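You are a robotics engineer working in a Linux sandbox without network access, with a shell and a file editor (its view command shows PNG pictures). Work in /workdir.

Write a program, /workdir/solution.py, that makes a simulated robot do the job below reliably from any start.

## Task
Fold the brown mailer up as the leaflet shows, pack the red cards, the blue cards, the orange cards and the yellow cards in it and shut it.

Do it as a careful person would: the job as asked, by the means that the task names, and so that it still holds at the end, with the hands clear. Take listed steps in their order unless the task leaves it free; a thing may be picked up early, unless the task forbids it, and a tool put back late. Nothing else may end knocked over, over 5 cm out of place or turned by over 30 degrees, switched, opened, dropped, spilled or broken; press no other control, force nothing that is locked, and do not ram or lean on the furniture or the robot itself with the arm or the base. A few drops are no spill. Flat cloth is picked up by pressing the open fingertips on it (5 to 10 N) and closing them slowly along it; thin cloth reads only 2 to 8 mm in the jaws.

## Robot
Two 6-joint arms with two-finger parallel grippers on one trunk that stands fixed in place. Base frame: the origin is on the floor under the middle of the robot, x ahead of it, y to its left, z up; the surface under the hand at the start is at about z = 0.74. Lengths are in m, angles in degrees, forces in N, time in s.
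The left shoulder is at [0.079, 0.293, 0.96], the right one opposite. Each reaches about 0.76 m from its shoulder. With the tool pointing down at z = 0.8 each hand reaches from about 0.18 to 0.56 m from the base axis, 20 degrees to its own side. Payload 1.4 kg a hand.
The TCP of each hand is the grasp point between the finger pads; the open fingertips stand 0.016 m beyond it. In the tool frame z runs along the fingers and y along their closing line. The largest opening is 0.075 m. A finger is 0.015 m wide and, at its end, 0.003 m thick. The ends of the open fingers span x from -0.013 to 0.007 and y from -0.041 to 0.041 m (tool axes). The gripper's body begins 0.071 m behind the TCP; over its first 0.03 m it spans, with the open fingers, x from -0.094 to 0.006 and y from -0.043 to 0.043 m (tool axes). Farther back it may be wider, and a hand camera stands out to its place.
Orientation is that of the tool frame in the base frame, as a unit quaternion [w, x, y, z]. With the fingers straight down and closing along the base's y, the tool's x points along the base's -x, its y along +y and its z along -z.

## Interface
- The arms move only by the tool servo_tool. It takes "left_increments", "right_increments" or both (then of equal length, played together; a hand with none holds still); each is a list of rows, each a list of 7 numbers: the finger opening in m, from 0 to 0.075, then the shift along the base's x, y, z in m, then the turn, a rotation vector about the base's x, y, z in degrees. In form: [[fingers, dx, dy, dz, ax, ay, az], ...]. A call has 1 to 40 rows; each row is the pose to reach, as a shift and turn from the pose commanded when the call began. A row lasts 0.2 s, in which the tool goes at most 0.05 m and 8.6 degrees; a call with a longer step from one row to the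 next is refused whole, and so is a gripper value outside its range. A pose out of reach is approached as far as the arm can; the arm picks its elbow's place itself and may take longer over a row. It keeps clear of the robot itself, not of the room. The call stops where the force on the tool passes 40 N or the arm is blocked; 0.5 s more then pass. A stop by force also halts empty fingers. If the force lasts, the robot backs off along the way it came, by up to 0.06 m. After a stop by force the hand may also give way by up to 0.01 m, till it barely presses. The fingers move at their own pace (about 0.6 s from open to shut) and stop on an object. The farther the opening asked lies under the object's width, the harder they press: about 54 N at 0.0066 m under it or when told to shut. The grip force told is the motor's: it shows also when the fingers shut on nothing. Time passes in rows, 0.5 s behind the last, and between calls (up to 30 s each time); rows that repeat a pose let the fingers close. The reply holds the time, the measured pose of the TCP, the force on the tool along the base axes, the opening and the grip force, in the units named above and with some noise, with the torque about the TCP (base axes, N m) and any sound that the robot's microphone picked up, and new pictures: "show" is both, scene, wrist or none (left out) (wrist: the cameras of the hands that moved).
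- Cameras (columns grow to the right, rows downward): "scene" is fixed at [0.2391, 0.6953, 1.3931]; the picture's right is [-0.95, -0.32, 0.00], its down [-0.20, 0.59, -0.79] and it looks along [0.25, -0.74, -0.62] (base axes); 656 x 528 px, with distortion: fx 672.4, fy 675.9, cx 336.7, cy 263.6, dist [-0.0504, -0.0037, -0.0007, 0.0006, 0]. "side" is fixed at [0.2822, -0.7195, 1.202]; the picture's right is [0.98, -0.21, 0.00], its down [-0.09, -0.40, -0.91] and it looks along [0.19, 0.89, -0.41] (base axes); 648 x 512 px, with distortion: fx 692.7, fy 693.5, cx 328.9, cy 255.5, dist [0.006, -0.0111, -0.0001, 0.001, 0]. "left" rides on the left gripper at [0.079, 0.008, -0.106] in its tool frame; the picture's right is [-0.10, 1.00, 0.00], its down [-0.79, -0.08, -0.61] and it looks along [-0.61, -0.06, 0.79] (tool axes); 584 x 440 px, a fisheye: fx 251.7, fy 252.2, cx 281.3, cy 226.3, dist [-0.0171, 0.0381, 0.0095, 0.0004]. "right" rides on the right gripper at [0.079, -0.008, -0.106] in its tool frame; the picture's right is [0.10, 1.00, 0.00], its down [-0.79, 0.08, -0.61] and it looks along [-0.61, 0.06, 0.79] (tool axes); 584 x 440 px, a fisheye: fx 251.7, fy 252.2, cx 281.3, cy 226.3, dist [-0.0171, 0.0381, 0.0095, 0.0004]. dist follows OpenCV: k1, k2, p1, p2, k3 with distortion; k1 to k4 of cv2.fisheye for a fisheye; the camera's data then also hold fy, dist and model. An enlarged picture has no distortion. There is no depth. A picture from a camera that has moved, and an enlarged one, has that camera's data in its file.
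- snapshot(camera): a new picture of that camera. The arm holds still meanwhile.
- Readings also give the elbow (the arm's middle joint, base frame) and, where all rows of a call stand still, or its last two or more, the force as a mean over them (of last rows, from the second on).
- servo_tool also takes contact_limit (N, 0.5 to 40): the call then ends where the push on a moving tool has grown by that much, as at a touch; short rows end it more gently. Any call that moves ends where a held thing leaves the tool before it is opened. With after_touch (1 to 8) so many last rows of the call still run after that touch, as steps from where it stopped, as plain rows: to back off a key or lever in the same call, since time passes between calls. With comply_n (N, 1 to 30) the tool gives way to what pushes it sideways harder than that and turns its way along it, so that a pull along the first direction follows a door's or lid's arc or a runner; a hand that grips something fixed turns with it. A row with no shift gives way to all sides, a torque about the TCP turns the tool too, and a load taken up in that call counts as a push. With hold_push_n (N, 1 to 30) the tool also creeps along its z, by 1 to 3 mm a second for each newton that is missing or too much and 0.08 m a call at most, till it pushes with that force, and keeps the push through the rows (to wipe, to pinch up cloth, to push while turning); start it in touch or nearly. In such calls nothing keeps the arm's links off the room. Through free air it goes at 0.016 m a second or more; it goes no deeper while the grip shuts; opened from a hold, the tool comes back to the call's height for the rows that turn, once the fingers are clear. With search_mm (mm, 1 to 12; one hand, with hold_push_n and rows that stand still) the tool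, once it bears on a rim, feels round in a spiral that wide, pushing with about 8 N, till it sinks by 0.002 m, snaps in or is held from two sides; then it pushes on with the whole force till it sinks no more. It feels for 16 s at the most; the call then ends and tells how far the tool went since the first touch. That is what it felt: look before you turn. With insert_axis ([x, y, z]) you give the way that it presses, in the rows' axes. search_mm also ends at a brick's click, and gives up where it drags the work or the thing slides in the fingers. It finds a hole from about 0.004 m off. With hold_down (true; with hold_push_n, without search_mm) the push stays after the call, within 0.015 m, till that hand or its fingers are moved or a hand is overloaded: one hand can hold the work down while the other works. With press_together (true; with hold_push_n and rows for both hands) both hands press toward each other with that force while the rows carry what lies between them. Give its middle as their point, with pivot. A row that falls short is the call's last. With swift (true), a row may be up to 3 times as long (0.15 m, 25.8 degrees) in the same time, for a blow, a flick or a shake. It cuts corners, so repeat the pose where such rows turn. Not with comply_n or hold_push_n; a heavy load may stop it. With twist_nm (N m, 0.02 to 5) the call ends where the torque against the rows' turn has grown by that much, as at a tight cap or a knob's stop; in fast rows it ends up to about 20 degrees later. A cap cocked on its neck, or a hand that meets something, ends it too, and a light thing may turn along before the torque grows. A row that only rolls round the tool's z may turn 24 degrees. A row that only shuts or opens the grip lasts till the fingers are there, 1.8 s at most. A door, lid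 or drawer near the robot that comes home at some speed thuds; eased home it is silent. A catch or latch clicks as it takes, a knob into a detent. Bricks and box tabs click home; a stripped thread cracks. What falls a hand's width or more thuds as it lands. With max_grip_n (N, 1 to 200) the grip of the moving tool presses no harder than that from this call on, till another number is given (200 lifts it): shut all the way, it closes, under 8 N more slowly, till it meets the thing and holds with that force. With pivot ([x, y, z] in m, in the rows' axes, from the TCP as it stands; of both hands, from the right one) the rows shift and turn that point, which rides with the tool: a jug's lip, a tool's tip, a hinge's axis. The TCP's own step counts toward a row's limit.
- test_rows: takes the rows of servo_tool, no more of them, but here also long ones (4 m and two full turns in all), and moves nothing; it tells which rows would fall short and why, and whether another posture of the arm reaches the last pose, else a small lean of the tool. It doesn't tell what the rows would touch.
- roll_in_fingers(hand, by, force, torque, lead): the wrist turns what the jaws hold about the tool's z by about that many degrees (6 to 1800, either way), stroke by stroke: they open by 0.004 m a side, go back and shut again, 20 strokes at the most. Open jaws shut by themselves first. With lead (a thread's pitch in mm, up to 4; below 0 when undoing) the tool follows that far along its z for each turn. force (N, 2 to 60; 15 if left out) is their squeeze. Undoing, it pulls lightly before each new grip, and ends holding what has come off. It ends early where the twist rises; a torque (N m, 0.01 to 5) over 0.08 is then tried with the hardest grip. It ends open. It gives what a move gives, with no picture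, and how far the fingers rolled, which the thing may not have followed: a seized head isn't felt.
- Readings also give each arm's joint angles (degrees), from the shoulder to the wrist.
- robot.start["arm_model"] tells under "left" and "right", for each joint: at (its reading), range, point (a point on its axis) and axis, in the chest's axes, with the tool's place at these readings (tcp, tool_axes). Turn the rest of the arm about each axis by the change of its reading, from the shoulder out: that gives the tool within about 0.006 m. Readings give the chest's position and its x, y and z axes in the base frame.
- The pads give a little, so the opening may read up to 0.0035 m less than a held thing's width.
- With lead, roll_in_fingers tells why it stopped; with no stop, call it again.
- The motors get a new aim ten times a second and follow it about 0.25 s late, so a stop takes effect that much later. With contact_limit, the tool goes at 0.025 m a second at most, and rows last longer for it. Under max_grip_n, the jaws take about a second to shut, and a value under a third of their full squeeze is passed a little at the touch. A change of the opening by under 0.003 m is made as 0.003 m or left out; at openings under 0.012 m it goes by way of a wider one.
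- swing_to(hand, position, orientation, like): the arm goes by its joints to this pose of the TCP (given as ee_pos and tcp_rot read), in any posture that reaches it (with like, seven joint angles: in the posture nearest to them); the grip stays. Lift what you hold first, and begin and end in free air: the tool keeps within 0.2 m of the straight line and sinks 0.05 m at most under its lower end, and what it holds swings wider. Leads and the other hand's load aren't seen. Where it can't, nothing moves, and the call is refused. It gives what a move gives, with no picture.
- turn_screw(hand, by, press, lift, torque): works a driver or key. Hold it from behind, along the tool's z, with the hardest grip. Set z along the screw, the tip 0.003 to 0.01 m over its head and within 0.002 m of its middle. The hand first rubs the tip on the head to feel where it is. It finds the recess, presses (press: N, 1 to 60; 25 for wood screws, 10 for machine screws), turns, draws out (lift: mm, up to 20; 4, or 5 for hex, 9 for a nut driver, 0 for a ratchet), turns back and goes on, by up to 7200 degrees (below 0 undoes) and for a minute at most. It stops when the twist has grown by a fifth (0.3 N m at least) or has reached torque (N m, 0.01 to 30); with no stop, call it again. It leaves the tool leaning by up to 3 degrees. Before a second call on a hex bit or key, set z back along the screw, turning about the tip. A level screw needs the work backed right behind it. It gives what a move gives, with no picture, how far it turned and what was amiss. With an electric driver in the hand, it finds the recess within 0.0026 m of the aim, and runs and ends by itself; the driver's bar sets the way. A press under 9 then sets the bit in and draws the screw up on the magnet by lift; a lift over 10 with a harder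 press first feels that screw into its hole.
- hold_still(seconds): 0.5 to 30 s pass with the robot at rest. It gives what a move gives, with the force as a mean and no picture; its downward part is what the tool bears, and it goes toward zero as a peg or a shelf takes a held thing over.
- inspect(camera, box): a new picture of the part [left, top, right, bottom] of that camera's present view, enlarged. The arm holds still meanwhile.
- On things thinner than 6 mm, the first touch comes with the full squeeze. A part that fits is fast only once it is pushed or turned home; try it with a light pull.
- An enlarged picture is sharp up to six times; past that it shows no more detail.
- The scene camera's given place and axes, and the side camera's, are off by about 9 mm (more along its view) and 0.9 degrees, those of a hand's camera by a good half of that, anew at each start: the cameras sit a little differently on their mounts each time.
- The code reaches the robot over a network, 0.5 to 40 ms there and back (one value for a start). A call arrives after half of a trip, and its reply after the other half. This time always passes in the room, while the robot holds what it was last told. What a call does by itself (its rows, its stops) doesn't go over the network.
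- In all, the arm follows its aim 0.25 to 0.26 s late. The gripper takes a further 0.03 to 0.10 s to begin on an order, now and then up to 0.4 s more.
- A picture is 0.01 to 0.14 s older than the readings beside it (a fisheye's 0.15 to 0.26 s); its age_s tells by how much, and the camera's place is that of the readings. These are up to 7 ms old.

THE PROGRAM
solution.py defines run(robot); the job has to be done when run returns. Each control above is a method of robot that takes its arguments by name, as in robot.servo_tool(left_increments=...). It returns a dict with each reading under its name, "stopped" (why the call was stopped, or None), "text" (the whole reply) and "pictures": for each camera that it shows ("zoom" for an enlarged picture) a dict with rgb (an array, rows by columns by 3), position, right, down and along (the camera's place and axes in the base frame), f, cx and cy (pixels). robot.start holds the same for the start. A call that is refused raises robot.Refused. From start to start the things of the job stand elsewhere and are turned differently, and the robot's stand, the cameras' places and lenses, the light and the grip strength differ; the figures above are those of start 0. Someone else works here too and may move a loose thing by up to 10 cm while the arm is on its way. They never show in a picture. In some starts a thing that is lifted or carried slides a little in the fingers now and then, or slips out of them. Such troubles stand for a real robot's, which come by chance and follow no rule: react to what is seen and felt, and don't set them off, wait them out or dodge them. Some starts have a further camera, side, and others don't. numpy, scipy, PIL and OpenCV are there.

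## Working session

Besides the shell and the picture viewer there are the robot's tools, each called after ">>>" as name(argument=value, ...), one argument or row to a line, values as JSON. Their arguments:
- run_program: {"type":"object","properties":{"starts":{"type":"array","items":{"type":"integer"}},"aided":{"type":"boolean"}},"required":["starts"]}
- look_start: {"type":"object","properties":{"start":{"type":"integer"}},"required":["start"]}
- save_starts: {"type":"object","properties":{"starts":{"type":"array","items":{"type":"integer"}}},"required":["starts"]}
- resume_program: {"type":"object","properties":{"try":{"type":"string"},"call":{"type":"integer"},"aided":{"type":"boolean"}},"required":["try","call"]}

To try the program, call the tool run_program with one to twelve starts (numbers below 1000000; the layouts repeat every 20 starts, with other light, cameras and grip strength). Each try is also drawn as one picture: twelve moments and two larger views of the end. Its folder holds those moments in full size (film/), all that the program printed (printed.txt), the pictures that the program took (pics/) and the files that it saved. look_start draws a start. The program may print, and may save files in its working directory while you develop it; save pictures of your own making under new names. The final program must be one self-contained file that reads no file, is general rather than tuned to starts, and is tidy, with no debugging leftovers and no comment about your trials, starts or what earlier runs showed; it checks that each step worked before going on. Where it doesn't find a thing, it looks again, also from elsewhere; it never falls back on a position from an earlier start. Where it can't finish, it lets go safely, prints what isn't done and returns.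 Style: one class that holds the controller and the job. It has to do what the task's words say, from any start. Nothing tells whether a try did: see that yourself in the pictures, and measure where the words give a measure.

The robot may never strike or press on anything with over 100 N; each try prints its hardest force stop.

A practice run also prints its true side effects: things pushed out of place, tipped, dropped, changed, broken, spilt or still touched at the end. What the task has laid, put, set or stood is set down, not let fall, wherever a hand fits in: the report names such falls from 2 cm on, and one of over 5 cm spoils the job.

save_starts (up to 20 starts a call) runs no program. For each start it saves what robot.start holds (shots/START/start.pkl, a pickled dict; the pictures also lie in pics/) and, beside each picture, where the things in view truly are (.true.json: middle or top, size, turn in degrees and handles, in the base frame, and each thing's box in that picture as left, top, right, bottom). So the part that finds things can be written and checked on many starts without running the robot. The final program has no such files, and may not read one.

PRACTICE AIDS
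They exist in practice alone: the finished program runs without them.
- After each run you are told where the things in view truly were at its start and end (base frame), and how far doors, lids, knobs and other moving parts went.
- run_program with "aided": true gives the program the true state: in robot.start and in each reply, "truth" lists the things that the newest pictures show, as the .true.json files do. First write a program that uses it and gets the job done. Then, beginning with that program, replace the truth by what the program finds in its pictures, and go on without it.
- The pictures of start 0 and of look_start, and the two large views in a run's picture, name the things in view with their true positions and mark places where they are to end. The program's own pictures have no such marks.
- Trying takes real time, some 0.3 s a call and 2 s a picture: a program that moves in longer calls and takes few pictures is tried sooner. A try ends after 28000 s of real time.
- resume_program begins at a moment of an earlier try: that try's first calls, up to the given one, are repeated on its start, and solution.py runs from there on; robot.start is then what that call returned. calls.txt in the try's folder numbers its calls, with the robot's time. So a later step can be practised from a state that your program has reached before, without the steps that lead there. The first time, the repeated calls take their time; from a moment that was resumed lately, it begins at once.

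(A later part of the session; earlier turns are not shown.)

>>> run_program(
  starts=[320,322,327,328,329,335,336,338,332,337,331,334],
)

```text
start 320: the program ran to its end; ended at 1602 s after 812 calls; force stops 1, the hardest at 40 N; side effects: none; picture: runs/126_start320/film.png
truly, at the start (base frame, m): brown mailer middle [0.287, -0.014, 0.741], turned -67.0 degrees; red cards middle [0.475, 0.251, 0.749], turned -137.0 degrees; brown mailer inside top [0.291, -0.013, 0.743], turned -67.0 degrees; blue cards middle [0.504, -0.171, 0.749], turned 118.0 degrees; orange cards middle [0.603, 0.17, 0.749], turned -82.0 degrees; yellow cards middle [0.604, -0.085, 0.749], turned 10.0 degrees; brown mailer right outer wall middle [0.336, -0.127, 0.741], turned to 0.0 degrees (shut 90.0, open 0.0); brown mailer right wall top middle [0.348, -0.157, 0.741], turned to 0.0 degrees (shut 90.0, open 0.0); brown mailer right front ear middle [0.25, -0.159, 0.741], turned to -0.0 degrees (shut 90.0, open 0.0); brown mailer right inner wall middle [0.361, -0.186, 0.741], turned to 0.0 degrees (shut 90.0, open 0.0); brown mailer right back ear middle [0.418, -0.087, 0.741], turned to 0.0 degrees (shut 90.0, open 0.0); brown mailer front wall middle [0.202, -0.051, 0.741], turned to 0.0 degrees (shut 90.0, open 0.0); brown mailer back wall middle [0.373, 0.022, 0.741], turned to -0.0 degrees (shut 90.0, open 0.0); brown mailer right lid wing middle [0.499, -0.036, 0.741], turned to 0.0 degrees (shut 90.0, open 0.0); pink ticket roll middle [0.306, -0.308, 0.755], turned -40.0 degrees; brown mailer lid middle [0.457, 0.058, 0.741], turned to -0.0 degrees (shut 90.0, open 0.0)
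truly, at the end (base frame, m): brown mailer middle [0.446, 0.056, 0.741], turned -81.0 degrees; red cards middle [0.474, 0.094, 0.752], turned -172.0 degrees; brown mailer inside top [0.45, 0.057, 0.743], turned -81.0 degrees; blue cards middle [0.482, 0.023, 0.752], turned -174.0 degrees; orange cards middle [0.411, 0.086, 0.752], turned -173.0 degrees; yellow cards middle [0.418, 0.016, 0.752], turned 5.0 degrees; brown mailer left wall top middle [0.431, 0.145, 0.799], turned to 92.9 degrees (shut 90.0, open 0.0); brown mailer right wall top middle [0.461, -0.033, 0.799], turned to 93.4 degrees (shut 90.0, open 0.0); brown mailer right front ear middle [0.426, -0.038, 0.77], turned to 89.6 degrees (shut 90.0, open 0.0); brown mailer left front ear middle [0.396, 0.139, 0.77], turned to 89.6 degrees (shut 90.0, open 0.0); brown mailer left outer wall middle [0.431, 0.149, 0.771], turned to 89.5 degrees (shut 90.0, open 0.0); brown mailer left inner wall middle [0.432, 0.142, 0.771], turned to 86.4 degrees (shut 90.0, open 0.0); brown mailer left lid wing middle [0.433, 0.135, 0.776], turned to 96.2 degrees (shut 90.0, open 0.0); brown mailer right outer wall middle [0.461, -0.036, 0.771], turned to 89.5 degrees (shut 90.0, open 0.0); brown mailer right lid wing middle [0.459, -0.022, 0.776], turned to 95.8 degrees (shut 90.0, open 0.0); brown mailer right inner wall middle [0.46, -0.029, 0.771], turned to 85.9 degrees (shut 90.0, open 0.0)
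truly, parts that move: brown mailer right outer wall turns from 90 (shut) to 0 (open) degrees: 0 at the start, -0.2 to 90 on the way, 89.5 at the end; brown mailer right wall top turns from 90 (shut) to 0 (open) degrees: 0 at the start, -0.5 to 97.8 on the way, 93.4 at the end; brown mailer right front ear turns from 90 (shut) to 0 (open) degrees: -0 at the start, -22.1 to 153.4 on the way, 89.6 at the end; brown mailer right inner wall turns from 90 (shut) to 0 (open) degrees: 0 at the start, -0.1 to 110 on the way, 85.9 at the end; brown mailer right back ear turns from 90 (shut) to 0 (open) degrees: 0 at the start, -6.6 to 157.7 on the way, 89.6 at the end; brown mailer front wall turns from 90 (shut) to 0 (open) degrees: 0 at the start, 0 to 144.1 on the way, 89.4 at the end; brown mailer back wall turns from 90 (shut) to 0 (open) degrees: -0 at the start, -0 to 137.9 on the way, 90.6 at the end; brown mailer right lid wing turns from 90 (shut) to 0 (open) degrees: 0 at the start, 0 to 161.2 on the way, 95.8 at the end
END call 812 t 1602

start 322: the program ran to its end; ended at 4495 s after 3188 calls; force stops 0; side effects: none; picture: runs/126_start322/film.png
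truly, at the start (base frame, m): brown mailer middle [0.369, -0.036, 0.741], turned -103.0 degrees; red cards middle [0.499, 0.14, 0.749], turned 0.0 degrees; brown mailer inside top [0.373, -0.036, 0.743], turned -103.0 degrees; blue cards middle [0.459, -0.262, 0.749], turned 19.0 degrees; orange cards middle [0.571, 0.119, 0.749], turned -159.0 degrees; yellow cards middle [0.593, -0.269, 0.749], turned 106.0 degrees; pink ticket roll middle [0.288, -0.483, 0.755], turned -65.0 degrees; pink ticket roll middle [0.284, -0.41, 0.755], turned -90.0 degrees; pink ticket roll middle [0.36, -0.482, 0.755], turned -15.0 degrees; pink ticket roll middle [0.356, -0.408, 0.755], turned -40.0 degrees; pink ticket roll middle [0.422, -0.438, 0.755], turned 10.0 degrees; brown mailer right inner wall middle [0.329, -0.218, 0.741], turned to 0.0 degrees (shut 90.0, open 0.0); peg stand middle [0.547, -0.44, 0.767], turned -90.0 degrees; brown mailer right wall top middle [0.335, -0.187, 0.741], turned to 0.0 degrees (shut 90.0, open 0.0); brown mailer left inner wall middle [0.41, 0.147, 0.741], turned to 0.0 degrees (shut 90.0, open 0.0); brown mailer left front ear middle [0.306, 0.1, 0.741], turned to -0.0 degrees (shut 90.0, open 0.0)
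truly, at the end (base frame, m): brown mailer middle [0.402, -0.045, 0.741], turned -112.0 degrees; red cards middle [0.446, -0.024, 0.752], turned -22.0 degrees; brown mailer inside top [0.406, -0.047, 0.743], turned -112.0 degrees; blue cards middle [0.421, -0.087, 0.752], turned -21.0 degrees; orange cards middle [0.391, 0.002, 0.752], turned 158.0 degrees; yellow cards middle [0.367, -0.064, 0.752], turned 158.0 degrees; brown mailer right wall top middle [0.369, -0.129, 0.799], turned to 90.9 degrees (shut 90.0, open 0.0); brown mailer left wall top middle [0.436, 0.039, 0.799], turned to 90.5 degrees (shut 90.0, open 0.0); brown mailer left front ear middle [0.403, 0.052, 0.77], turned to 89.6 degrees (shut 90.0, open 0.0); brown mailer right back ear middle [0.402, -0.142, 0.769], turned to 89.6 degrees (shut 90.0, open 0.0); brown mailer right outer wall middle [0.368, -0.132, 0.771], turned to 89.5 degrees (shut 90.0, open 0.0); brown mailer right lid wing middle [0.372, -0.12, 0.776], turned to 94.8 degrees (shut 90.0, open 0.0); brown mailer right inner wall middle [0.37, -0.125, 0.771], turned to 88.4 degrees (shut 90.0, open 0.0); brown mailer left outer wall middle [0.437, 0.042, 0.771], turned to 89.5 degrees (shut 90.0, open 0.0); brown mailer left lid wing middle [0.432, 0.031, 0.776], turned to 90.1 degrees (shut 90.0, open 0.0); brown mailer left inner wall middle [0.434, 0.035, 0.771], turned to 88.8 degrees (shut 90.0, open 0.0)
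truly, parts that move: brown mailer right inner wall turns from 90 (shut) to 0 (open) degrees: 0 at the start, 0 to 109.1 on the way, 88.4 at the end; brown mailer right wall top turns from 90 (shut) to 0 (open) degrees: 0 at the start, 0 to 97.1 on the way, 90.9 at the end; brown mailer left inner wall turns from 90 (shut) to 0 (open) degrees: 0 at the start, -0.1 to 109.3 on the way, 88.8 at the end; brown mailer left front ear turns from 90 (shut) to 0 (open) degrees: -0 at the start, -16.1 to 151.4 on the way, 89.6 at the end; brown mailer left wall top turns from 90 (shut) to 0 (open) degrees: 0 at the start, -0.5 to 97.9 on the way, 90.5 at the end; brown mailer left outer wall turns from 90 (shut) to 0 (open) degrees: 0 at the start, -0.1 to 90.4 on the way, 89.5 at the end; brown mailer left back ear turns from 90 (shut) to 0 (open) degrees: 0 at the start, -8.8 to 149.6 on the way, 89.6 at the end; brown mailer back wall turns from 90 (shut) to 0 (open) degrees: -0 at the start, -0 to 139 on the way, 91 at the end
END call 3188 t 4495

start 327: the program ran to its end; ended at 1388 s after 691 calls; force stops 0; side effects: none; picture: runs/126_start327/film.png
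truly, at the start (base frame, m): brown mailer middle [0.251, -0.001, 0.741], turned -96.0 degrees; red cards middle [0.397, 0.191, 0.749], turned 131.0 degrees; brown mailer inside top [0.255, -0.002, 0.743], turned -96.0 degrees; blue cards middle [0.539, -0.239, 0.749], turned 11.0 degrees; orange cards middle [0.536, 0.184, 0.749], turned -150.0 degrees; yellow cards middle [0.403, -0.216, 0.749], turned -94.0 degrees; brown mailer right back ear middle [0.331, -0.128, 0.741], turned to 0.0 degrees (shut 90.0, open 0.0); brown mailer right outer wall middle [0.239, -0.123, 0.741], turned to 0.0 degrees (shut 90.0, open 0.0); brown mailer right wall top middle [0.236, -0.156, 0.741], turned to 0.0 degrees (shut 90.0, open 0.0); brown mailer right inner wall middle [0.233, -0.187, 0.741], turned to 0.0 degrees (shut 90.0, open 0.0); brown mailer right lid wing middle [0.426, -0.123, 0.741], turned to 0.0 degrees (shut 90.0, open 0.0); brown mailer back wall middle [0.344, -0.011, 0.741], turned to -0.0 degrees (shut 90.0, open 0.0); brown mailer right front ear middle [0.148, -0.11, 0.741], turned to -0.0 degrees (shut 90.0, open 0.0); brown mailer lid middle [0.435, -0.019, 0.741], turned to -0.0 degrees (shut 90.0, open 0.0); brown mailer front wall middle [0.159, 0.008, 0.741], turned to 0.0 degrees (shut 90.0, open 0.0); pink ticket roll middle [0.256, -0.358, 0.755], turned -40.0 degrees
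truly, at the end (base frame, m): brown mailer middle [0.398, 0.004, 0.741], turned -110.0 degrees; red cards middle [0.439, 0.028, 0.752], turned -21.0 degrees; brown mailer inside top [0.402, 0.003, 0.743], turned -110.0 degrees; blue cards middle [0.415, -0.036, 0.752], turned -21.0 degrees; orange cards middle [0.386, 0.047, 0.752], turned 160.0 degrees; yellow cards middle [0.359, -0.018, 0.752], turned -21.0 degrees; brown mailer right wall top middle [0.367, -0.081, 0.799], turned to 93.5 degrees (shut 90.0, open 0.0); brown mailer left wall top middle [0.429, 0.089, 0.799], turned to 91.1 degrees (shut 90.0, open 0.0); brown mailer left front ear middle [0.395, 0.101, 0.77], turned to 89.6 degrees (shut 90.0, open 0.0); brown mailer right back ear middle [0.4, -0.092, 0.769], turned to 89.6 degrees (shut 90.0, open 0.0); brown mailer right outer wall middle [0.366, -0.084, 0.771], turned to 89.5 degrees (shut 90.0, open 0.0); brown mailer right lid wing middle [0.37, -0.071, 0.776], turned to 95.0 degrees (shut 90.0, open 0.0); brown mailer right inner wall middle [0.369, -0.077, 0.771], turned to 85.8 degrees (shut 90.0, open 0.0); brown mailer left outer wall middle [0.43, 0.092, 0.771], turned to 89.5 degrees (shut 90.0, open 0.0); brown mailer left lid wing middle [0.426, 0.081, 0.776], turned to 90.0 degrees (shut 90.0, open 0.0); brown mailer left inner wall middle [0.427, 0.085, 0.771], turned to 88.2 degrees (shut 90.0, open 0.0)
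truly, parts that move: brown mailer right back ear turns from 90 (shut) to 0 (open) degrees: 0 at the start, -7 to 149.6 on the way, 89.6 at the end; brown mailer right outer wall turns from 90 (shut) to 0 (open) degrees: 0 at the start, -0.1 to 90 on the way, 89.5 at the end; brown mailer right wall top turns from 90 (shut) to 0 (open) degrees: 0 at the start, -0.3 to 94.9 on the way, 93.5 at the end; brown mailer right inner wall turns from 90 (shut) to 0 (open) degrees: 0 at the start, -0.1 to 110.5 on the way, 85.8 at the end; brown mailer right lid wing turns from 90 (shut) to 0 (open) degrees: 0 at the start, 0 to 159.2 on the way, 95 at the end; brown mailer back wall turns from 90 (shut) to 0 (open) degrees: -0 at the start, -0 to 138.1 on the way, 91.1 at the end; brown mailer right front ear turns from 90 (shut) to 0 (open) degrees: -0 at the start, -19.3 to 153 on the way, 89.6 at the end; brown mailer lid turns from 90 (shut) to 0 (open) degrees: -0 at the start, -125.7 to 91 on the way, 90.9 at the end
END call 691 t 1388

start 328: the program ran to its end; ended at 1501 s after 771 calls; force stops 0; side effects: none; picture: runs/126_start328/film.png
truly, at the start (base frame, m): brown mailer middle [0.303, 0.028, 0.741], turned -94.0 degrees; red cards middle [0.372, 0.279, 0.749], turned 81.0 degrees; brown mailer inside top [0.307, 0.028, 0.743], turned -94.0 degrees; blue cards middle [0.43, -0.209, 0.749], turned -3.0 degrees; orange cards middle [0.527, 0.233, 0.749], turned 88.0 degrees; yellow cards middle [0.503, -0.177, 0.749], turned -23.0 degrees; brown mailer left wall top middle [0.316, 0.182, 0.741], turned to 0.0 degrees (shut 90.0, open 0.0); brown mailer left inner wall middle [0.318, 0.214, 0.741], turned to 0.0 degrees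 (shut 90.0, open 0.0); brown mailer left outer wall middle [0.313, 0.15, 0.741], turned to 0.0 degrees (shut 90.0, open 0.0); brown mailer left back ear middle [0.404, 0.139, 0.741], turned to 0.0 degrees (shut 90.0, open 0.0); brown mailer left front ear middle [0.221, 0.153, 0.741], turned to -0.0 degrees (shut 90.0, open 0.0); pink ticket roll middle [0.26, -0.382, 0.755], turned -15.0 degrees; pink ticket roll middle [0.188, -0.383, 0.755], turned -65.0 degrees; brown mailer left lid wing middle [0.497, 0.117, 0.741], turned to 0.0 degrees (shut 90.0, open 0.0); brown mailer back wall middle [0.396, 0.021, 0.741], turned to -0.0 degrees (shut 90.0, open 0.0); pink ticket roll middle [0.322, -0.338, 0.755], turned 10.0 degrees
truly, at the end (base frame, m): brown mailer middle [0.388, 0.063, 0.742], turned -112.0 degrees; red cards middle [0.431, 0.084, 0.752], turned -21.0 degrees; brown mailer inside top [0.391, 0.061, 0.743], turned -112.0 degrees; blue cards middle [0.406, 0.02, 0.752], turned -21.0 degrees; orange cards middle [0.377, 0.106, 0.752], turned -23.0 degrees; yellow cards middle [0.349, 0.042, 0.752], turned -23.0 degrees; brown mailer right wall top middle [0.354, -0.021, 0.799], turned to 93.4 degrees (shut 90.0, open 0.0); brown mailer left wall top middle [0.421, 0.147, 0.799], turned to 94.9 degrees (shut 90.0, open 0.0); brown mailer left front ear middle [0.388, 0.16, 0.77], turned to 89.6 degrees (shut 90.0, open 0.0); brown mailer right back ear middle [0.386, -0.034, 0.769], turned to 89.6 degrees (shut 90.0, open 0.0); brown mailer right outer wall middle [0.353, -0.024, 0.771], turned to 89.5 degrees (shut 90.0, open 0.0); brown mailer right lid wing middle [0.358, -0.01, 0.776], turned to 97.5 degrees (shut 90.0, open 0.0); brown mailer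 right inner wall middle [0.355, -0.017, 0.771], turned to 85.9 degrees (shut 90.0, open 0.0); brown mailer left outer wall middle [0.422, 0.15, 0.771], turned to 89.6 degrees (shut 90.0, open 0.0); brown mailer left lid wing middle [0.418, 0.139, 0.776], turned to 89.6 degrees (shut 90.0, open 0.0); brown mailer left inner wall middle [0.42, 0.144, 0.77], turned to 85.4 degrees (shut 90.0, open 0.0)
truly, parts that move: brown mailer left wall top turns from 90 (shut) to 0 (open) degrees: 0 at the start, 0 to 98.3 on the way, 94.9 at the end; brown mailer left inner wall turns from 90 (shut) to 0 (open) degrees: 0 at the start, 0 to 106.5 on the way, 85.4 at the end; brown mailer left outer wall turns from 90 (shut) to 0 (open) degrees: 0 at the start, -0.1 to 89.8 on the way, 89.6 at the end; brown mailer left back ear turns from 90 (shut) to 0 (open) degrees: 0 at the start, -13.4 to 152 on the way, 89.6 at the end; brown mailer left front ear turns from 90 (shut) to 0 (open) degrees: -0 at the start, -21.6 to 149.8 on the way, 89.6 at the end; brown mailer left lid wing turns from 90 (shut) to 0 (open) degrees: 0 at the start, 0 to 157.2 on the way, 89.6 at the end; brown mailer back wall turns from 90 (shut) to 0 (open) degrees: -0 at the start, -0.1 to 141.1 on the way, 91 at the end; brown mailer right inner wall turns from 90 (shut) to 0 (open) degrees: 0 at the start, -0.1 to 109.7 on the way, 85.9 at the end
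END call 771 t 1501

start 329: the program ran to its end; ended at 1578 s after 809 calls; force stops 1, the hardest at 40 N; side effects: none; picture: runs/126_start329/film.png
truly, at the start (base frame, m): brown mailer middle [0.263, -0.031, 0.741], turned -76.0 degrees; red cards middle [0.623, 0.177, 0.749], turned -34.0 degrees; brown mailer inside top [0.267, -0.03, 0.743], turned -76.0 degrees; blue cards middle [0.399, -0.23, 0.749], turned 0.0 degrees; orange cards middle [0.44, 0.196, 0.749], turned -88.0 degrees; yellow cards middle [0.471, -0.219, 0.749], turned -176.0 degrees; brown mailer right wall top middle [0.301, -0.181, 0.741], turned to 0.0 degrees (shut 90.0, open 0.0); brown mailer right inner wall middle [0.309, -0.212, 0.741], turned to 0.0 degrees (shut 90.0, open 0.0); brown mailer right outer wall middle [0.293, -0.15, 0.741], turned to 0.0 degrees (shut 90.0, open 0.0); brown mailer right back ear middle [0.381, -0.124, 0.741], turned to 0.0 degrees (shut 90.0, open 0.0); brown mailer right front ear middle [0.203, -0.168, 0.741], turned to -0.0 degrees (shut 90.0, open 0.0); brown mailer right lid wing middle [0.469, -0.086, 0.741], turned to 0.0 degrees (shut 90.0, open 0.0); brown mailer back wall middle [0.354, -0.008, 0.741], turned to -0.0 degrees (shut 90.0, open 0.0); pink ticket roll middle [0.256, -0.358, 0.755], turned -40.0 degrees; pink ticket roll middle [0.322, -0.388, 0.755], turned 10.0 degrees; brown mailer front wall middle [0.174, -0.054, 0.741], turned to 0.0 degrees (shut 90.0, open 0.0)
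truly, at the end (base frame, m): brown mailer middle [0.389, 0.011, 0.741], turned -113.0 degrees; red cards middle [0.433, 0.03, 0.752], turned 156.0 degrees; brown mailer inside top [0.393, 0.009, 0.743], turned -113.0 degrees; blue cards middle [0.408, -0.034, 0.752], turned -23.0 degrees; orange cards middle [0.38, 0.055, 0.752], turned 156.0 degrees; yellow cards middle [0.354, -0.01, 0.752], turned 157.0 degrees; brown mailer right wall top middle [0.354, -0.072, 0.799], turned to 93.5 degrees (shut 90.0, open 0.0); brown mailer left wall top middle [0.425, 0.094, 0.799], turned to 92.7 degrees (shut 90.0, open 0.0); brown mailer right back ear middle [0.386, -0.086, 0.769], turned to 89.6 degrees (shut 90.0, open 0.0); brown mailer left front ear middle [0.392, 0.108, 0.77], turned to 89.6 degrees (shut 90.0, open 0.0); brown mailer right outer wall middle [0.352, -0.075, 0.771], turned to 89.5 degrees (shut 90.0, open 0.0); brown mailer right lid wing middle [0.358, -0.062, 0.776], turned to 98.1 degrees (shut 90.0, open 0.0); brown mailer right inner wall middle [0.355, -0.069, 0.771], turned to 85.8 degrees (shut 90.0, open 0.0); brown mailer left outer wall middle [0.426, 0.097, 0.771], turned to 89.5 degrees (shut 90.0, open 0.0); brown mailer left lid wing middle [0.421, 0.086, 0.776], turned to 89.5 degrees (shut 90.0, open 0.0); brown mailer left inner wall middle [0.423, 0.09, 0.771], turned to 86.6 degrees (shut 90.0, open 0.0)
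truly, parts that move: brown mailer right wall top turns from 90 (shut) to 0 (open) degrees: 0 at the start, 0 to 97.7 on the way, 93.5 at the end; brown mailer right inner wall turns from 90 (shut) to 0 (open) degrees: 0 at the start, -0.1 to 109.9 on the way, 85.8 at the end; brown mailer right outer wall turns from 90 (shut) to 0 (open) degrees: 0 at the start, -0.1 to 90 on the way, 89.5 at the end; brown mailer right back ear turns from 90 (shut) to 0 (open) degrees: 0 at the start, -7.3 to 152.2 on the way, 89.6 at the end; brown mailer right front ear turns from 90 (shut) to 0 (open) degrees: -0 at the start, -24 to 158.8 on the way, 89.6 at the end; brown mailer right lid wing turns from 90 (shut) to 0 (open) degrees: 0 at the start, 0 to 164 on the way, 98.1 at the end; brown mailer back wall turns from 90 (shut) to 0 (open) degrees: -0 at the start, -0 to 138.2 on the way, 91.1 at the end; brown mailer front wall turns from 90 (shut) to 0 (open) degrees: 0 at the start, 0 to 144.8 on the way, 89.3 at the end
END call 809 t 1578

start 335: the program ran to its end; ended at 1417 s after 700 calls; force stops 0; side effects: none; picture: runs/126_start335/film.png
truly, at the start (base frame, m): brown mailer middle [0.242, 0.133, 0.741], turned -92.0 degrees; red cards middle [0.399, 0.29, 0.749], turned 0.0 degrees; brown mailer inside top [0.246, 0.133, 0.743], turned -92.0 degrees; blue cards middle [0.432, -0.102, 0.749], turned 28.0 degrees; orange cards middle [0.512, 0.303, 0.749], turned 155.0 degrees; yellow cards middle [0.576, -0.145, 0.749], turned -7.0 degrees; pink ticket roll middle [0.26, -0.332, 0.755], turned -15.0 degrees; pink ticket roll middle [0.322, -0.288, 0.755], turned 10.0 degrees; pink ticket roll middle [0.188, -0.333, 0.755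], turned -65.0 degrees; pink ticket roll middle [0.256, -0.258, 0.755], turned -40.0 degrees; pink ticket roll middle [0.184, -0.26, 0.755], turned -90.0 degrees; peg stand middle [0.447, -0.29, 0.767], turned -90.0 degrees; brown mailer left inner wall middle [0.249, 0.32, 0.741], turned to 0.0 degrees (shut 90.0, open 0.0); brown mailer left wall top middle [0.248, 0.288, 0.741], turned to 0.0 degrees (shut 90.0, open 0.0); brown mailer left outer wall middle [0.247, 0.256, 0.741], turned to 0.0 degrees (shut 90.0, open 0.0); brown mailer left front ear middle [0.155, 0.255, 0.741], turned to -0.0 degrees (shut 90.0, open 0.0)
truly, at the end (base frame, m): brown mailer middle [0.39, 0.079, 0.741], turned -111.0 degrees; red cards middle [0.433, 0.102, 0.752], turned -19.0 degrees; brown mailer inside top [0.393, 0.077, 0.743], turned -111.0 degrees; blue cards middle [0.411, 0.037, 0.752], turned -19.0 degrees; orange cards middle [0.376, 0.122, 0.752], turned -20.0 degrees; yellow cards middle [0.354, 0.052, 0.752], turned -20.0 degrees; brown mailer right wall top middle [0.358, -0.006, 0.799], turned to 93.5 degrees (shut 90.0, open 0.0); brown mailer left wall top middle [0.422, 0.163, 0.799], turned to 93.1 degrees (shut 90.0, open 0.0); brown mailer right back ear middle [0.391, -0.018, 0.769], turned to 89.6 degrees (shut 90.0, open 0.0); brown mailer right outer wall middle [0.357, -0.009, 0.771], turned to 89.5 degrees (shut 90.0, open 0.0); brown mailer right lid wing middle [0.361, 0.004, 0.776], turned to 96.3 degrees (shut 90.0, open 0.0); brown mailer right inner wall middle [0.359, -0.002, 0.771], turned to 85.8 degrees (shut 90.0, open 0.0); brown mailer left lid wing middle [0.419, 0.155, 0.776], turned to 89.7 degrees (shut 90.0, open 0.0); brown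 mailer left outer wall middle [0.423, 0.166, 0.771], turned to 89.5 degrees (shut 90.0, open 0.0); brown mailer left inner wall middle [0.42, 0.159, 0.771], turned to 86.2 degrees (shut 90.0, open 0.0); brown mailer left back ear middle [0.454, 0.151, 0.769], turned to 89.6 degrees (shut 90.0, open 0.0)
truly, parts that move: brown mailer left inner wall turns from 90 (shut) to 0 (open) degrees: 0 at the start, 0 to 108.2 on the way, 86.2 at the end; brown mailer left wall top turns from 90 (shut) to 0 (open) degrees: 0 at the start, 0 to 98.1 on the way, 93.1 at the end; brown mailer left outer wall turns from 90 (shut) to 0 (open) degrees: 0 at the start, -0.1 to 90.4 on the way, 89.5 at the end; brown mailer left front ear turns from 90 (shut) to 0 (open) degrees: -0 at the start, -18 to 153.4 on the way, 89.6 at the end; brown mailer left back ear turns from 90 (shut) to 0 (open) degrees: 0 at the start, -7.9 to 151.8 on the way, 89.6 at the end; brown mailer left lid wing turns from 90 (shut) to 0 (open) degrees: 0 at the start, 0 to 160.6 on the way, 89.7 at the end; brown mailer back wall turns from 90 (shut) to 0 (open) degrees: -0 at the start, -0.1 to 138.5 on the way, 90.7 at the end; brown mailer lid turns from 90 (shut) to 0 (open) degrees: -0 at the start, -125.6 to 91.4 on the way, 91.4 at the end
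END call 700 t 1417

start 336: the program ran to its end; ended at 1641 s after 825 calls; force stops 1, the hardest at 40 N; side effects: none; picture: runs/126_start336/film.png
truly, at the start (base frame, m): brown mailer middle [0.299, -0.017, 0.741], turned -74.0 degrees; red cards middle [0.415, 0.184, 0.749], turned 104.0 degrees; brown mailer inside top [0.303, -0.015, 0.743], turned -74.0 degrees; blue cards middle [0.43, -0.307, 0.749], turned -112.0 degrees; orange cards middle [0.685, 0.132, 0.749], turned 140.0 degrees; yellow cards middle [0.593, -0.16, 0.749], turned 129.0 degrees; pink ticket roll middle [0.238, -0.483, 0.755], turned -65.0 degrees; pink ticket roll middle [0.31, -0.482, 0.755], turned -15.0 degrees; pink ticket roll middle [0.234, -0.41, 0.755], turned -90.0 degrees; pink ticket roll middle [0.306, -0.408, 0.755], turned -40.0 degrees; pink ticket roll middle [0.372, -0.438, 0.755], turned 10.0 degrees; peg stand middle [0.497, -0.44, 0.767], turned -90.0 degrees; brown mailer left inner wall middle [0.248, 0.163, 0.741], turned to 0.0 degrees (shut 90.0, open 0.0); brown mailer right inner wall middle [0.351, -0.196, 0.741], turned to 0.0 degrees (shut 90.0, open 0.0); brown mailer right front ear middle [0.244, -0.156, 0.741], turned to -0.0 degrees (shut 90.0, open 0.0); brown mailer left wall top middle [0.256, 0.132, 0.741], turned to 0.0 degrees (shut 90.0, open 0.0)
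truly, at the end (base frame, m): brown mailer middle [0.398, -0.039, 0.741], turned -111.0 degrees; red cards middle [0.437, -0.015, 0.752], turned -20.0 degrees; brown mailer inside top [0.402, -0.04, 0.743], turned -111.0 degrees; blue cards middle [0.416, -0.08, 0.752], turned -20.0 degrees; orange cards middle [0.384, 0.007, 0.752], turned -21.0 degrees; yellow cards middle [0.361, -0.059, 0.752], turned 159.0 degrees; brown mailer right wall top middle [0.366, -0.123, 0.799], turned to 93.3 degrees (shut 90.0, open 0.0); brown mailer left wall top middle [0.43, 0.046, 0.799], turned to 94.8 degrees (shut 90.0, open 0.0); brown mailer right back ear middle [0.399, -0.136, 0.769], turned to 89.6 degrees (shut 90.0, open 0.0); brown mailer left front ear middle [0.396, 0.058, 0.77], turned to 89.6 degrees (shut 90.0, open 0.0); brown mailer right outer wall middle [0.365, -0.126, 0.771], turned to 89.5 degrees (shut 90.0, open 0.0); brown mailer right lid wing middle [0.37, -0.114, 0.776], turned to 93.9 degrees (shut 90.0, open 0.0); brown mailer right inner wall middle [0.368, -0.12, 0.771], turned to 86.0 degrees (shut 90.0, open 0.0); brown mailer left outer wall middle [0.431, 0.049, 0.771], turned to 89.6 degrees (shut 90.0, open 0.0); brown mailer right front ear middle [0.333, -0.111, 0.77], turned to 89.6 degrees (shut 90.0, open 0.0); brown mailer left lid wing middle [0.426, 0.035, 0.776], turned to 96.9 degrees (shut 90.0, open 0.0)
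truly, parts that move: brown mailer left inner wall turns from 90 (shut) to 0 (open) degrees: 0 at the start, 0 to 100.6 on the way, 84.5 at the end; brown mailer right inner wall turns from 90 (shut) to 0 (open) degrees: 0 at the start, -0.1 to 109.3 on the way, 86 at the end; brown mailer right front ear turns from 90 (shut) to 0 (open) degrees: -0 at the start, -21 to 151.8 on the way, 89.6 at the end; brown mailer left wall top turns from 90 (shut) to 0 (open) degrees: 0 at the start, 0 to 98.1 on the way, 94.8 at the end; brown mailer right wall top turns from 90 (shut) to 0 (open) degrees: 0 at the start, 0 to 97.3 on the way, 93.3 at the end; brown mailer left back ear turns from 90 (shut) to 0 (open) degrees: 0 at the start, -5.6 to 151.8 on the way, 89.6 at the end; brown mailer left lid wing turns from 90 (shut) to 0 (open) degrees: 0 at the start, 0 to 162.2 on the way, 96.9 at the end; brown mailer left outer wall turns from 90 (shut) to 0 (open) degrees: 0 at the start, -0.1 to 90.1 on the way, 89.6 at the end
END call 825 t 1641

start 338: the program ran to its end; ended at 1568 s after 781 calls; force stops 0; side effects: none; picture: runs/126_start338/film.png
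truly, at the start (base frame, m): brown mailer middle [0.359, -0.143, 0.741], turned -91.0 degrees; red cards middle [0.512, 0.086, 0.749], turned 16.0 degrees; brown mailer inside top [0.363, -0.143, 0.743], turned -91.0 degrees; blue cards middle [0.488, -0.334, 0.749], turned -45.0 degrees; orange cards middle [0.655, 0.003, 0.749], turned 72.0 degrees; yellow cards middle [0.632, -0.323, 0.749], turned 176.0 degrees; brown mailer right front ear middle [0.266, -0.261, 0.741], turned to -0.0 degrees (shut 90.0, open 0.0); brown mailer right outer wall middle [0.358, -0.266, 0.741], turned to 0.0 degrees (shut 90.0, open 0.0); brown mailer right wall top middle [0.358, -0.298, 0.741], turned to 0.0 degrees (shut 90.0, open 0.0); brown mailer right inner wall middle [0.357, -0.33, 0.741], turned to 0.0 degrees (shut 90.0, open 0.0); brown mailer front wall middle [0.266, -0.142, 0.741], turned to 0.0 degrees (shut 90.0, open 0.0); brown mailer right back ear middle [0.45, -0.263, 0.741], turned to 0.0 degrees (shut 90.0, open 0.0); pink ticket roll middle [0.284, -0.46, 0.755], turned -90.0 degrees; brown mailer back wall middle [0.452, -0.144, 0.741], turned to -0.0 degrees (shut 90.0, open 0.0); pink ticket roll middle [0.356, -0.458, 0.755], turned -40.0 degrees; brown mailer left front ear middle [0.268, -0.024, 0.741], turned to -0.0 degrees (shut 90.0, open 0.0)
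truly, at the end (base frame, m): brown mailer middle [0.413, -0.047, 0.741], turned -110.0 degrees; red cards middle [0.458, -0.025, 0.752], turned -21.0 degrees; brown mailer inside top [0.417, -0.048, 0.743], turned -110.0 degrees; blue cards middle [0.435, -0.089, 0.752], turned -21.0 degrees; orange cards middle [0.396, -0.019, 0.752], turned -21.0 degrees; yellow cards middle [0.371, -0.082, 0.752], turned 159.0 degrees; brown mailer right wall top middle [0.382, -0.131, 0.799], turned to 91.6 degrees (shut 90.0, open 0.0); brown mailer left wall top middle [0.444, 0.038, 0.799], turned to 91.3 degrees (shut 90.0, open 0.0); brown mailer left front ear middle [0.411, 0.05, 0.77], turned to 89.6 degrees (shut 90.0, open 0.0); brown mailer right back ear middle [0.415, -0.143, 0.769], turned to 89.6 degrees (shut 90.0, open 0.0); brown mailer right lid wing middle [0.383, -0.124, 0.78], turned to 87.8 degrees (shut 90.0, open 0.0); brown mailer right outer wall middle [0.381, -0.134, 0.771], turned to 89.6 degrees (shut 90.0, open 0.0); brown mailer right inner wall middle [0.383, -0.128, 0.771], turned to 88.7 degrees (shut 90.0, open 0.0); brown mailer left lid wing middle [0.437, 0.02, 0.783], turned to 123.2 degrees (shut 90.0, open 0.0); brown mailer left outer wall middle [0.446, 0.041, 0.771], turned to 89.5 degrees (shut 90.0, open 0.0); brown mailer left inner wall middle [0.443, 0.034, 0.771], turned to 88.0 degrees (shut 90.0, open 0.0)
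truly, parts that move: brown mailer right front ear turns from 90 (shut) to 0 (open) degrees: -0 at the start, -18.2 to 154.5 on the way, 89.6 at the end; brown mailer right outer wall turns from 90 (shut) to 0 (open) degrees: 0 at the start, -0.1 to 90 on the way, 89.6 at the end; brown mailer right wall top turns from 90 (shut) to 0 (open) degrees: 0 at the start, -0.5 to 92.8 on the way, 91.6 at the end; brown mailer right inner wall turns from 90 (shut) to 0 (open) degrees: 0 at the start, -0.1 to 109.8 on the way, 88.7 at the end; brown mailer front wall turns from 90 (shut) to 0 (open) degrees: 0 at the start, 0 to 142.8 on the way, 89.5 at the end; brown mailer right back ear turns from 90 (shut) to 0 (open) degrees: 0 at the start, -4.8 to 153.2 on the way, 89.6 at the end; brown mailer back wall turns from 90 (shut) to 0 (open) degrees: -0 at the start, -0.1 to 137 on the way, 90.4 at the end; brown mailer left front ear turns from 90 (shut) to 0 (open) degrees: -0 at the start, -18.2 to 151.8 on the way, 89.6 at the end
END call 781 t 1568

start 332: the program ran to its end; ended at 531 s after 282 calls; force stops 2, the hardest at 40 N; side effects: none; picture: runs/126_start332/film.png
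truly, at the start (base frame, m): brown mailer middle [0.414, 0.023, 0.741], turned -80.0 degrees; red cards middle [0.701, 0.286, 0.749], turned -153.0 degrees; brown mailer inside top [0.418, 0.024, 0.743], turned -80.0 degrees; blue cards middle [0.578, -0.15, 0.749], turned -139.0 degrees; orange cards middle [0.571, 0.296, 0.749], turned 47.0 degrees; yellow cards middle [0.674, -0.137, 0.749], turned 44.0 degrees; pink ticket roll middle [0.338, -0.333, 0.755], turned -65.0 degrees; pink ticket roll middle [0.41, -0.332, 0.755], turned -15.0 degrees; pink ticket roll middle [0.334, -0.26, 0.755], turned -90.0 degrees; pink ticket roll middle [0.406, -0.258, 0.755], turned -40.0 degrees; pink ticket roll middle [0.472, -0.288, 0.755], turned 10.0 degrees; brown mailer right inner wall middle [0.445, -0.161, 0.741], turned to 0.0 degrees (shut 90.0, open 0.0); brown mailer right front ear middle [0.343, -0.109, 0.741], turned to -0.0 degrees (shut 90.0, open 0.0); peg stand middle [0.597, -0.29, 0.767], turned -90.0 degrees; brown mailer right wall top middle [0.44, -0.129, 0.741], turned to 0.0 degrees (shut 90.0, open 0.0); brown mailer left inner wall middle [0.383, 0.207, 0.741], turned to 0.0 degrees (shut 90.0, open 0.0)
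truly, at the end (base frame, m): brown mailer middle [0.434, 0.095, 0.741], turned -87.0 degrees; red cards middle [0.701, 0.286, 0.749], turned -153.0 degrees; brown mailer inside top [0.438, 0.095, 0.743], turned -87.0 degrees; blue cards middle [0.578, -0.15, 0.749], turned -139.0 degrees; orange cards middle [0.571, 0.296, 0.749], turned 47.0 degrees; yellow cards middle [0.674, -0.137, 0.749], turned 44.0 degrees; brown mailer left front ear middle [0.338, 0.208, 0.752], turned to -0.1 degrees (shut 90.0, open 0.0); brown mailer left outer wall middle [0.427, 0.217, 0.742], turned to 0.1 degrees (shut 90.0, open 0.0); brown mailer front wall middle [0.344, 0.09, 0.752], turned to 22.0 degrees (shut 90.0, open 0.0); brown mailer left wall top middle [0.426, 0.249, 0.742], turned to 0.2 degrees (shut 90.0, open 0.0); brown mailer left back ear middle [0.501, 0.217, 0.767], turned to -1.0 degrees (shut 90.0, open 0.0); brown mailer back wall middle [0.508, 0.099, 0.769], turned to 70.4 degrees (shut 90.0, open 0.0); brown mailer left inner wall middle [0.424, 0.281, 0.742], turned to 0.1 degrees (shut 90.0, open 0.0); brown mailer left lid wing middle [0.577, 0.185, 0.818], turned to 89.7 degrees (shut 90.0, open 0.0); brown mailer lid middle [0.58, 0.103, 0.796], turned to -70.4 degrees (shut 90.0, open 0.0); brown mailer right front ear middle [0.351, -0.028, 0.752], turned to 0.1 degrees (shut 90.0, open 0.0)
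truly, parts that move: brown mailer right inner wall turns from 90 (shut) to 0 (open) degrees: 0 at the start, 0 to 0 on the way, 0 at the end; brown mailer right front ear turns from 90 (shut) to 0 (open) degrees: -0 at the start, -0 to 0.1 on the way, 0.1 at the end; brown mailer right wall top turns from 90 (shut) to 0 (open) degrees: 0 at the start, 0 to 0.3 on the way, 0.3 at the end; brown mailer left inner wall turns from 90 (shut) to 0 (open) degrees: 0 at the start, 0 to 0.2 on the way, 0.1 at the end; brown mailer left wall top turns from 90 (shut) to 0 (open) degrees: 0 at the start, -0.1 to 0.3 on the way, 0.2 at the end; brown mailer left outer wall turns from 90 (shut) to 0 (open) degrees: 0 at the start, 0 to 0.1 on the way, 0.1 at the end; brown mailer left front ear turns from 90 (shut) to 0 (open) degrees: -0 at the start, -0.1 to -0 on the way, -0.1 at the end; brown mailer left back ear turns from 90 (shut) to 0 (open) degrees: 0 at the start, -5.1 to 0.1 on the way, -1 at the end
SETBACK 282 j.crease_walls() a pose is out of reach
END call 282 t 531

start 337: the program ran to its end; ended at 1566 s after 806 calls; force stops 0; side effects: none; picture: runs/126_start337/film.png
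truly, at the start (base frame, m): brown mailer middle [0.419, 0.044, 0.741], turned -65.0 degrees; red cards middle [0.534, 0.314, 0.749], turned -97.0 degrees; brown mailer inside top [0.422, 0.046, 0.743], turned -65.0 degrees; blue cards middle [0.6, -0.123, 0.749], turned -173.0 degrees; orange cards middle [0.699, 0.31, 0.749], turned 88.0 degrees; yellow cards middle [0.72, -0.112, 0.749], turned 175.0 degrees; pink ticket roll middle [0.338, -0.333, 0.755], turned -65.0 degrees; pink ticket roll middle [0.41, -0.332, 0.755], turned -15.0 degrees; pink ticket roll middle [0.334, -0.26, 0.755], turned -90.0 degrees; pink ticket roll middle [0.406, -0.258, 0.755], turned -40.0 degrees; pink ticket roll middle [0.472, -0.288, 0.755], turned 10.0 degrees; brown mailer left inner wall middle [0.341, 0.214, 0.741], turned to 0.0 degrees (shut 90.0, open 0.0); peg stand middle [0.597, -0.29, 0.767], turned -90.0 degrees; brown mailer left wall top middle [0.354, 0.185, 0.741], turned to 0.0 degrees (shut 90.0, open 0.0); brown mailer right front ear middle [0.385, -0.102, 0.741], turned to -0.0 degrees (shut 90.0, open 0.0); brown mailer left outer wall middle [0.367, 0.155, 0.741], turned to 0.0 degrees (shut 90.0, open 0.0)
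truly, at the end (base frame, m): brown mailer middle [0.388, 0.073, 0.741], turned -112.0 degrees; red cards middle [0.429, 0.093, 0.752], turned 157.0 degrees; brown mailer inside top [0.391, 0.072, 0.743], turned -112.0 degrees; blue cards middle [0.405, 0.029, 0.752], turned 157.0 degrees; orange cards middle [0.374, 0.117, 0.752], turned -23.0 degrees; yellow cards middle [0.35, 0.053, 0.752], turned 157.0 degrees; brown mailer right wall top middle [0.353, -0.01, 0.799], turned to 93.5 degrees (shut 90.0, open 0.0); brown mailer left wall top middle [0.422, 0.157, 0.799], turned to 92.8 degrees (shut 90.0, open 0.0); brown mailer left front ear middle [0.389, 0.17, 0.77], turned to 89.6 degrees (shut 90.0, open 0.0); brown mailer right back ear middle [0.386, -0.023, 0.769], turned to 89.6 degrees (shut 90.0, open 0.0); brown mailer right outer wall middle [0.352, -0.013, 0.771], turned to 89.5 degrees (shut 90.0, open 0.0); brown mailer left lid wing middle [0.418, 0.15, 0.776], turned to 89.7 degrees (shut 90.0, open 0.0); brown mailer left outer wall middle [0.423, 0.16, 0.771], turned to 89.5 degrees (shut 90.0, open 0.0); brown mailer right lid wing middle [0.357, -0.001, 0.776], turned to 94.4 degrees (shut 90.0, open 0.0); brown mailer left inner wall middle [0.42, 0.153, 0.771], turned to 86.5 degrees (shut 90.0, open 0.0); brown mailer right inner wall middle [0.355, -0.007, 0.771], turned to 85.8 degrees (shut 90.0, open 0.0)
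truly, parts that move: brown mailer left inner wall turns from 90 (shut) to 0 (open) degrees: 0 at the start, 0 to 99.4 on the way, 86.5 at the end; brown mailer left wall top turns from 90 (shut) to 0 (open) degrees: 0 at the start, 0 to 98.9 on the way, 92.8 at the end; brown mailer right front ear turns from 90 (shut) to 0 (open) degrees: -0 at the start, -29.6 to 160.3 on the way, 89.6 at the end; brown mailer left outer wall turns from 90 (shut) to 0 (open) degrees: 0 at the start, -0.1 to 90.4 on the way, 89.5 at the end; brown mailer left back ear turns from 90 (shut) to 0 (open) degrees: 0 at the start, -4.2 to 151.7 on the way, 89.6 at the end; brown mailer left front ear turns from 90 (shut) to 0 (open) degrees: -0 at the start, -29.6 to 149.1 on the way, 89.6 at the end; brown mailer left lid wing turns from 90 (shut) to 0 (open) degrees: 0 at the start, 0 to 160.7 on the way, 89.7 at the end; brown mailer back wall turns from 90 (shut) to 0 (open) degrees: -0 at the start, -0.1 to 136.7 on the way, 91.1 at the end
END call 806 t 1566

start 331: the program ran to its end; ended at 1455 s after 727 calls; force stops 0; side effects: none; picture: runs/126_start331/film.png
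truly, at the start (base frame, m): brown mailer middle [0.397, 0.07, 0.741], turned -78.0 degrees; red cards middle [0.483, 0.324, 0.749], turned 120.0 degrees; brown mailer inside top [0.401, 0.071, 0.743], turned -78.0 degrees; blue cards middle [0.544, -0.142, 0.749], turned -18.0 degrees; orange cards middle [0.629, 0.314, 0.749], turned -76.0 degrees; yellow cards middle [0.688, -0.086, 0.749], turned 73.0 degrees; pink ticket roll middle [0.338, -0.333, 0.755], turned -65.0 degrees; pink ticket roll middle [0.41, -0.332, 0.755], turned -15.0 degrees; pink ticket roll middle [0.334, -0.26, 0.755], turned -90.0 degrees; pink ticket roll middle [0.406, -0.258, 0.755], turned -40.0 degrees; pink ticket roll middle [0.472, -0.288, 0.755], turned 10.0 degrees; brown mailer left inner wall middle [0.357, 0.253, 0.741], turned to 0.0 degrees (shut 90.0, open 0.0); brown mailer left wall top middle [0.363, 0.222, 0.741], turned to 0.0 degrees (shut 90.0, open 0.0); peg stand middle [0.597, -0.29, 0.767], turned -90.0 degrees; brown mailer right inner wall middle [0.437, -0.112, 0.741], turned to 0.0 degrees (shut 90.0, open 0.0); brown mailer left outer wall middle [0.37, 0.19, 0.741], turned to 0.0 degrees (shut 90.0, open 0.0)
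truly, at the end (base frame, m): brown mailer middle [0.407, 0.075, 0.741], turned -112.0 degrees; red cards middle [0.448, 0.092, 0.752], turned -24.0 degrees; brown mailer inside top [0.41, 0.073, 0.743], turned -112.0 degrees; blue cards middle [0.423, 0.028, 0.752], turned -24.0 degrees; orange cards middle [0.394, 0.118, 0.752], turned 158.0 degrees; yellow cards middle [0.37, 0.053, 0.752], turned 158.0 degrees; brown mailer left wall top middle [0.441, 0.158, 0.799], turned to 91.0 degrees (shut 90.0, open 0.0); brown mailer right wall top middle [0.372, -0.008, 0.799], turned to 93.5 degrees (shut 90.0, open 0.0); brown mailer left front ear middle [0.408, 0.172, 0.77], turned to 89.6 degrees (shut 90.0, open 0.0); brown mailer right back ear middle [0.405, -0.022, 0.769], turned to 89.6 degrees (shut 90.0, open 0.0); brown mailer right outer wall middle [0.371, -0.011, 0.771], turned to 89.5 degrees (shut 90.0, open 0.0); brown mailer left lid wing middle [0.438, 0.151, 0.776], turned to 90.2 degrees (shut 90.0, open 0.0); brown mailer left outer wall middle [0.442, 0.161, 0.771], turned to 89.5 degrees (shut 90.0, open 0.0); brown mailer left inner wall middle [0.44, 0.155, 0.771], turned to 88.3 degrees (shut 90.0, open 0.0); brown mailer right lid wing middle [0.376, 0.001, 0.776], turned to 95.3 degrees (shut 90.0, open 0.0); brown mailer right inner wall middle [0.374, -0.005, 0.771], turned to 85.8 degrees (shut 90.0, open 0.0)
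truly, parts that move: brown mailer left inner wall turns from 90 (shut) to 0 (open) degrees: 0 at the start, -0.2 to 107.3 on the way, 88.3 at the end; brown mailer left wall top turns from 90 (shut) to 0 (open) degrees: 0 at the start, -0.5 to 98.2 on the way, 91 at the end; brown mailer right inner wall turns from 90 (shut) to 0 (open) degrees: 0 at the start, 0 to 110.1 on the way, 85.8 at the end; brown mailer left outer wall turns from 90 (shut) to 0 (open) degrees: 0 at the start, -0.1 to 90.1 on the way, 89.5 at the end; brown mailer left front ear turns from 90 (shut) to 0 (open) degrees: -0 at the start, -12.5 to 145.9 on the way, 89.6 at the end; brown mailer right front ear turns from 90 (shut) to 0 (open) degrees: -0 at the start, -12.5 to 155.9 on the way, 89.6 at the end; brown mailer left back ear turns from 90 (shut) to 0 (open) degrees: 0 at the start, -5.3 to 150.8 on the way, 89.6 at the end; brown mailer back wall turns from 90 (shut) to 0 (open) degrees: -0 at the start, -0 to 137.2 on the way, 90.8 at the end
END call 727 t 1455

start 334: the program ran to its end; ended at 1044 s after 503 calls; force stops 2, the hardest at 40 N; side effects: none; picture: runs/126_start334/film.png
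truly, at the start (base frame, m): brown mailer middle [0.387, -0.012, 0.741], turned -91.0 degrees; red cards middle [0.493, 0.213, 0.749], turned 0.0 degrees; brown mailer inside top [0.391, -0.012, 0.743], turned -91.0 degrees; blue cards middle [0.595, -0.2, 0.749], turned 2.0 degrees; orange cards middle [0.585, 0.191, 0.749], turned 10.0 degrees; yellow cards middle [0.673, -0.243, 0.749], turned -17.0 degrees; brown mailer left inner wall middle [0.391, 0.175, 0.741], turned to 0.0 degrees (shut 90.0, open 0.0); pink ticket roll middle [0.288, -0.433, 0.755], turned -65.0 degrees; brown mailer left wall top middle [0.39, 0.143, 0.741], turned to 0.0 degrees (shut 90.0, open 0.0); brown mailer left outer wall middle [0.39, 0.111, 0.741], turned to 0.0 degrees (shut 90.0, open 0.0); brown mailer left front ear middle [0.298, 0.108, 0.741], turned to -0.0 degrees (shut 90.0, open 0.0); pink ticket roll middle [0.36, -0.432, 0.755], turned -15.0 degrees; pink ticket roll middle [0.284, -0.36, 0.755], turned -90.0 degrees; pink ticket roll middle [0.356, -0.358, 0.755], turned -40.0 degrees; brown mailer left back ear middle [0.481, 0.105, 0.741], turned to 0.0 degrees (shut 90.0, open 0.0); pink ticket roll middle [0.422, -0.388, 0.755], turned 10.0 degrees
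truly, at the end (base frame, m): brown mailer middle [0.409, 0.21, 0.742], turned -121.0 degrees; red cards middle [0.641, 0.24, 0.749], turned 90.0 degrees; brown mailer inside top [0.412, 0.208, 0.743], turned -121.0 degrees; blue cards middle [0.595, -0.2, 0.749], turned 2.0 degrees; orange cards middle [0.586, 0.194, 0.749], turned 12.0 degrees; yellow cards middle [0.673, -0.243, 0.749], turned -17.0 degrees; brown mailer back wall middle [0.473, 0.172, 0.769], turned to 69.2 degrees (shut 90.0, open 0.0); brown mailer lid middle [0.535, 0.134, 0.793], turned to -72.0 degrees (shut 90.0, open 0.0); brown mailer left lid wing middle [0.579, 0.203, 0.815], turned to 89.7 degrees (shut 90.0, open 0.0); brown mailer left back ear middle [0.496, 0.263, 0.778], turned to 88.6 degrees (shut 90.0, open 0.0); brown mailer right lid wing middle [0.496, 0.064, 0.814], turned to 94.5 degrees (shut 90.0, open 0.0); brown mailer right back ear middle [0.402, 0.107, 0.778], turned to 86.1 degrees (shut 90.0, open 0.0); brown mailer right inner wall middle [0.351, 0.112, 0.813], turned to 63.4 degrees (shut 90.0, open 0.0); brown mailer tuck flap middle [0.597, 0.097, 0.813], turned to 69.3 degrees (shut 90.0, open 0.0); brown mailer left front ear middle [0.421, 0.309, 0.774], turned to 87.5 degrees (shut 90.0, open 0.0); brown mailer front wall middle [0.35, 0.245, 0.77], turned to 80.9 degrees (shut 90.0, open 0.0)
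truly, parts that move: brown mailer left inner wall turns from 90 (shut) to 0 (open) degrees: 0 at the start, 0 to 37.9 on the way, 13.8 at the end; brown mailer left wall top turns from 90 (shut) to 0 (open) degrees: 0 at the start, 0 to 5.7 on the way, 0.5 at the end; brown mailer left outer wall turns from 90 (shut) to 0 (open) degrees: 0 at the start, -0.1 to 0.2 on the way, 0.2 at the end; brown mailer left front ear turns from 90 (shut) to 0 (open) degrees: -0 at the start, -16.9 to 149.9 on the way, 87.5 at the end; brown mailer left back ear turns from 90 (shut) to 0 (open) degrees: 0 at the start, -5 to 149.2 on the way, 88.6 at the end; brown mailer right inner wall turns from 90 (shut) to 0 (open) degrees: 0 at the start, 0 to 112.4 on the way, 63.4 at the end; brown mailer right wall top turns from 90 (shut) to 0 (open) degrees: 0 at the start, -1.1 to 41.9 on the way, 20.8 at the end; brown mailer right front ear turns from 90 (shut) to 0 (open) degrees: -0 at the start, -16.9 to 156.6 on the way, 89.1 at the end
SETBACK 503 j.build_sides([RIGHT]) the mailer is not to be seen
END call 503 t 1044
```

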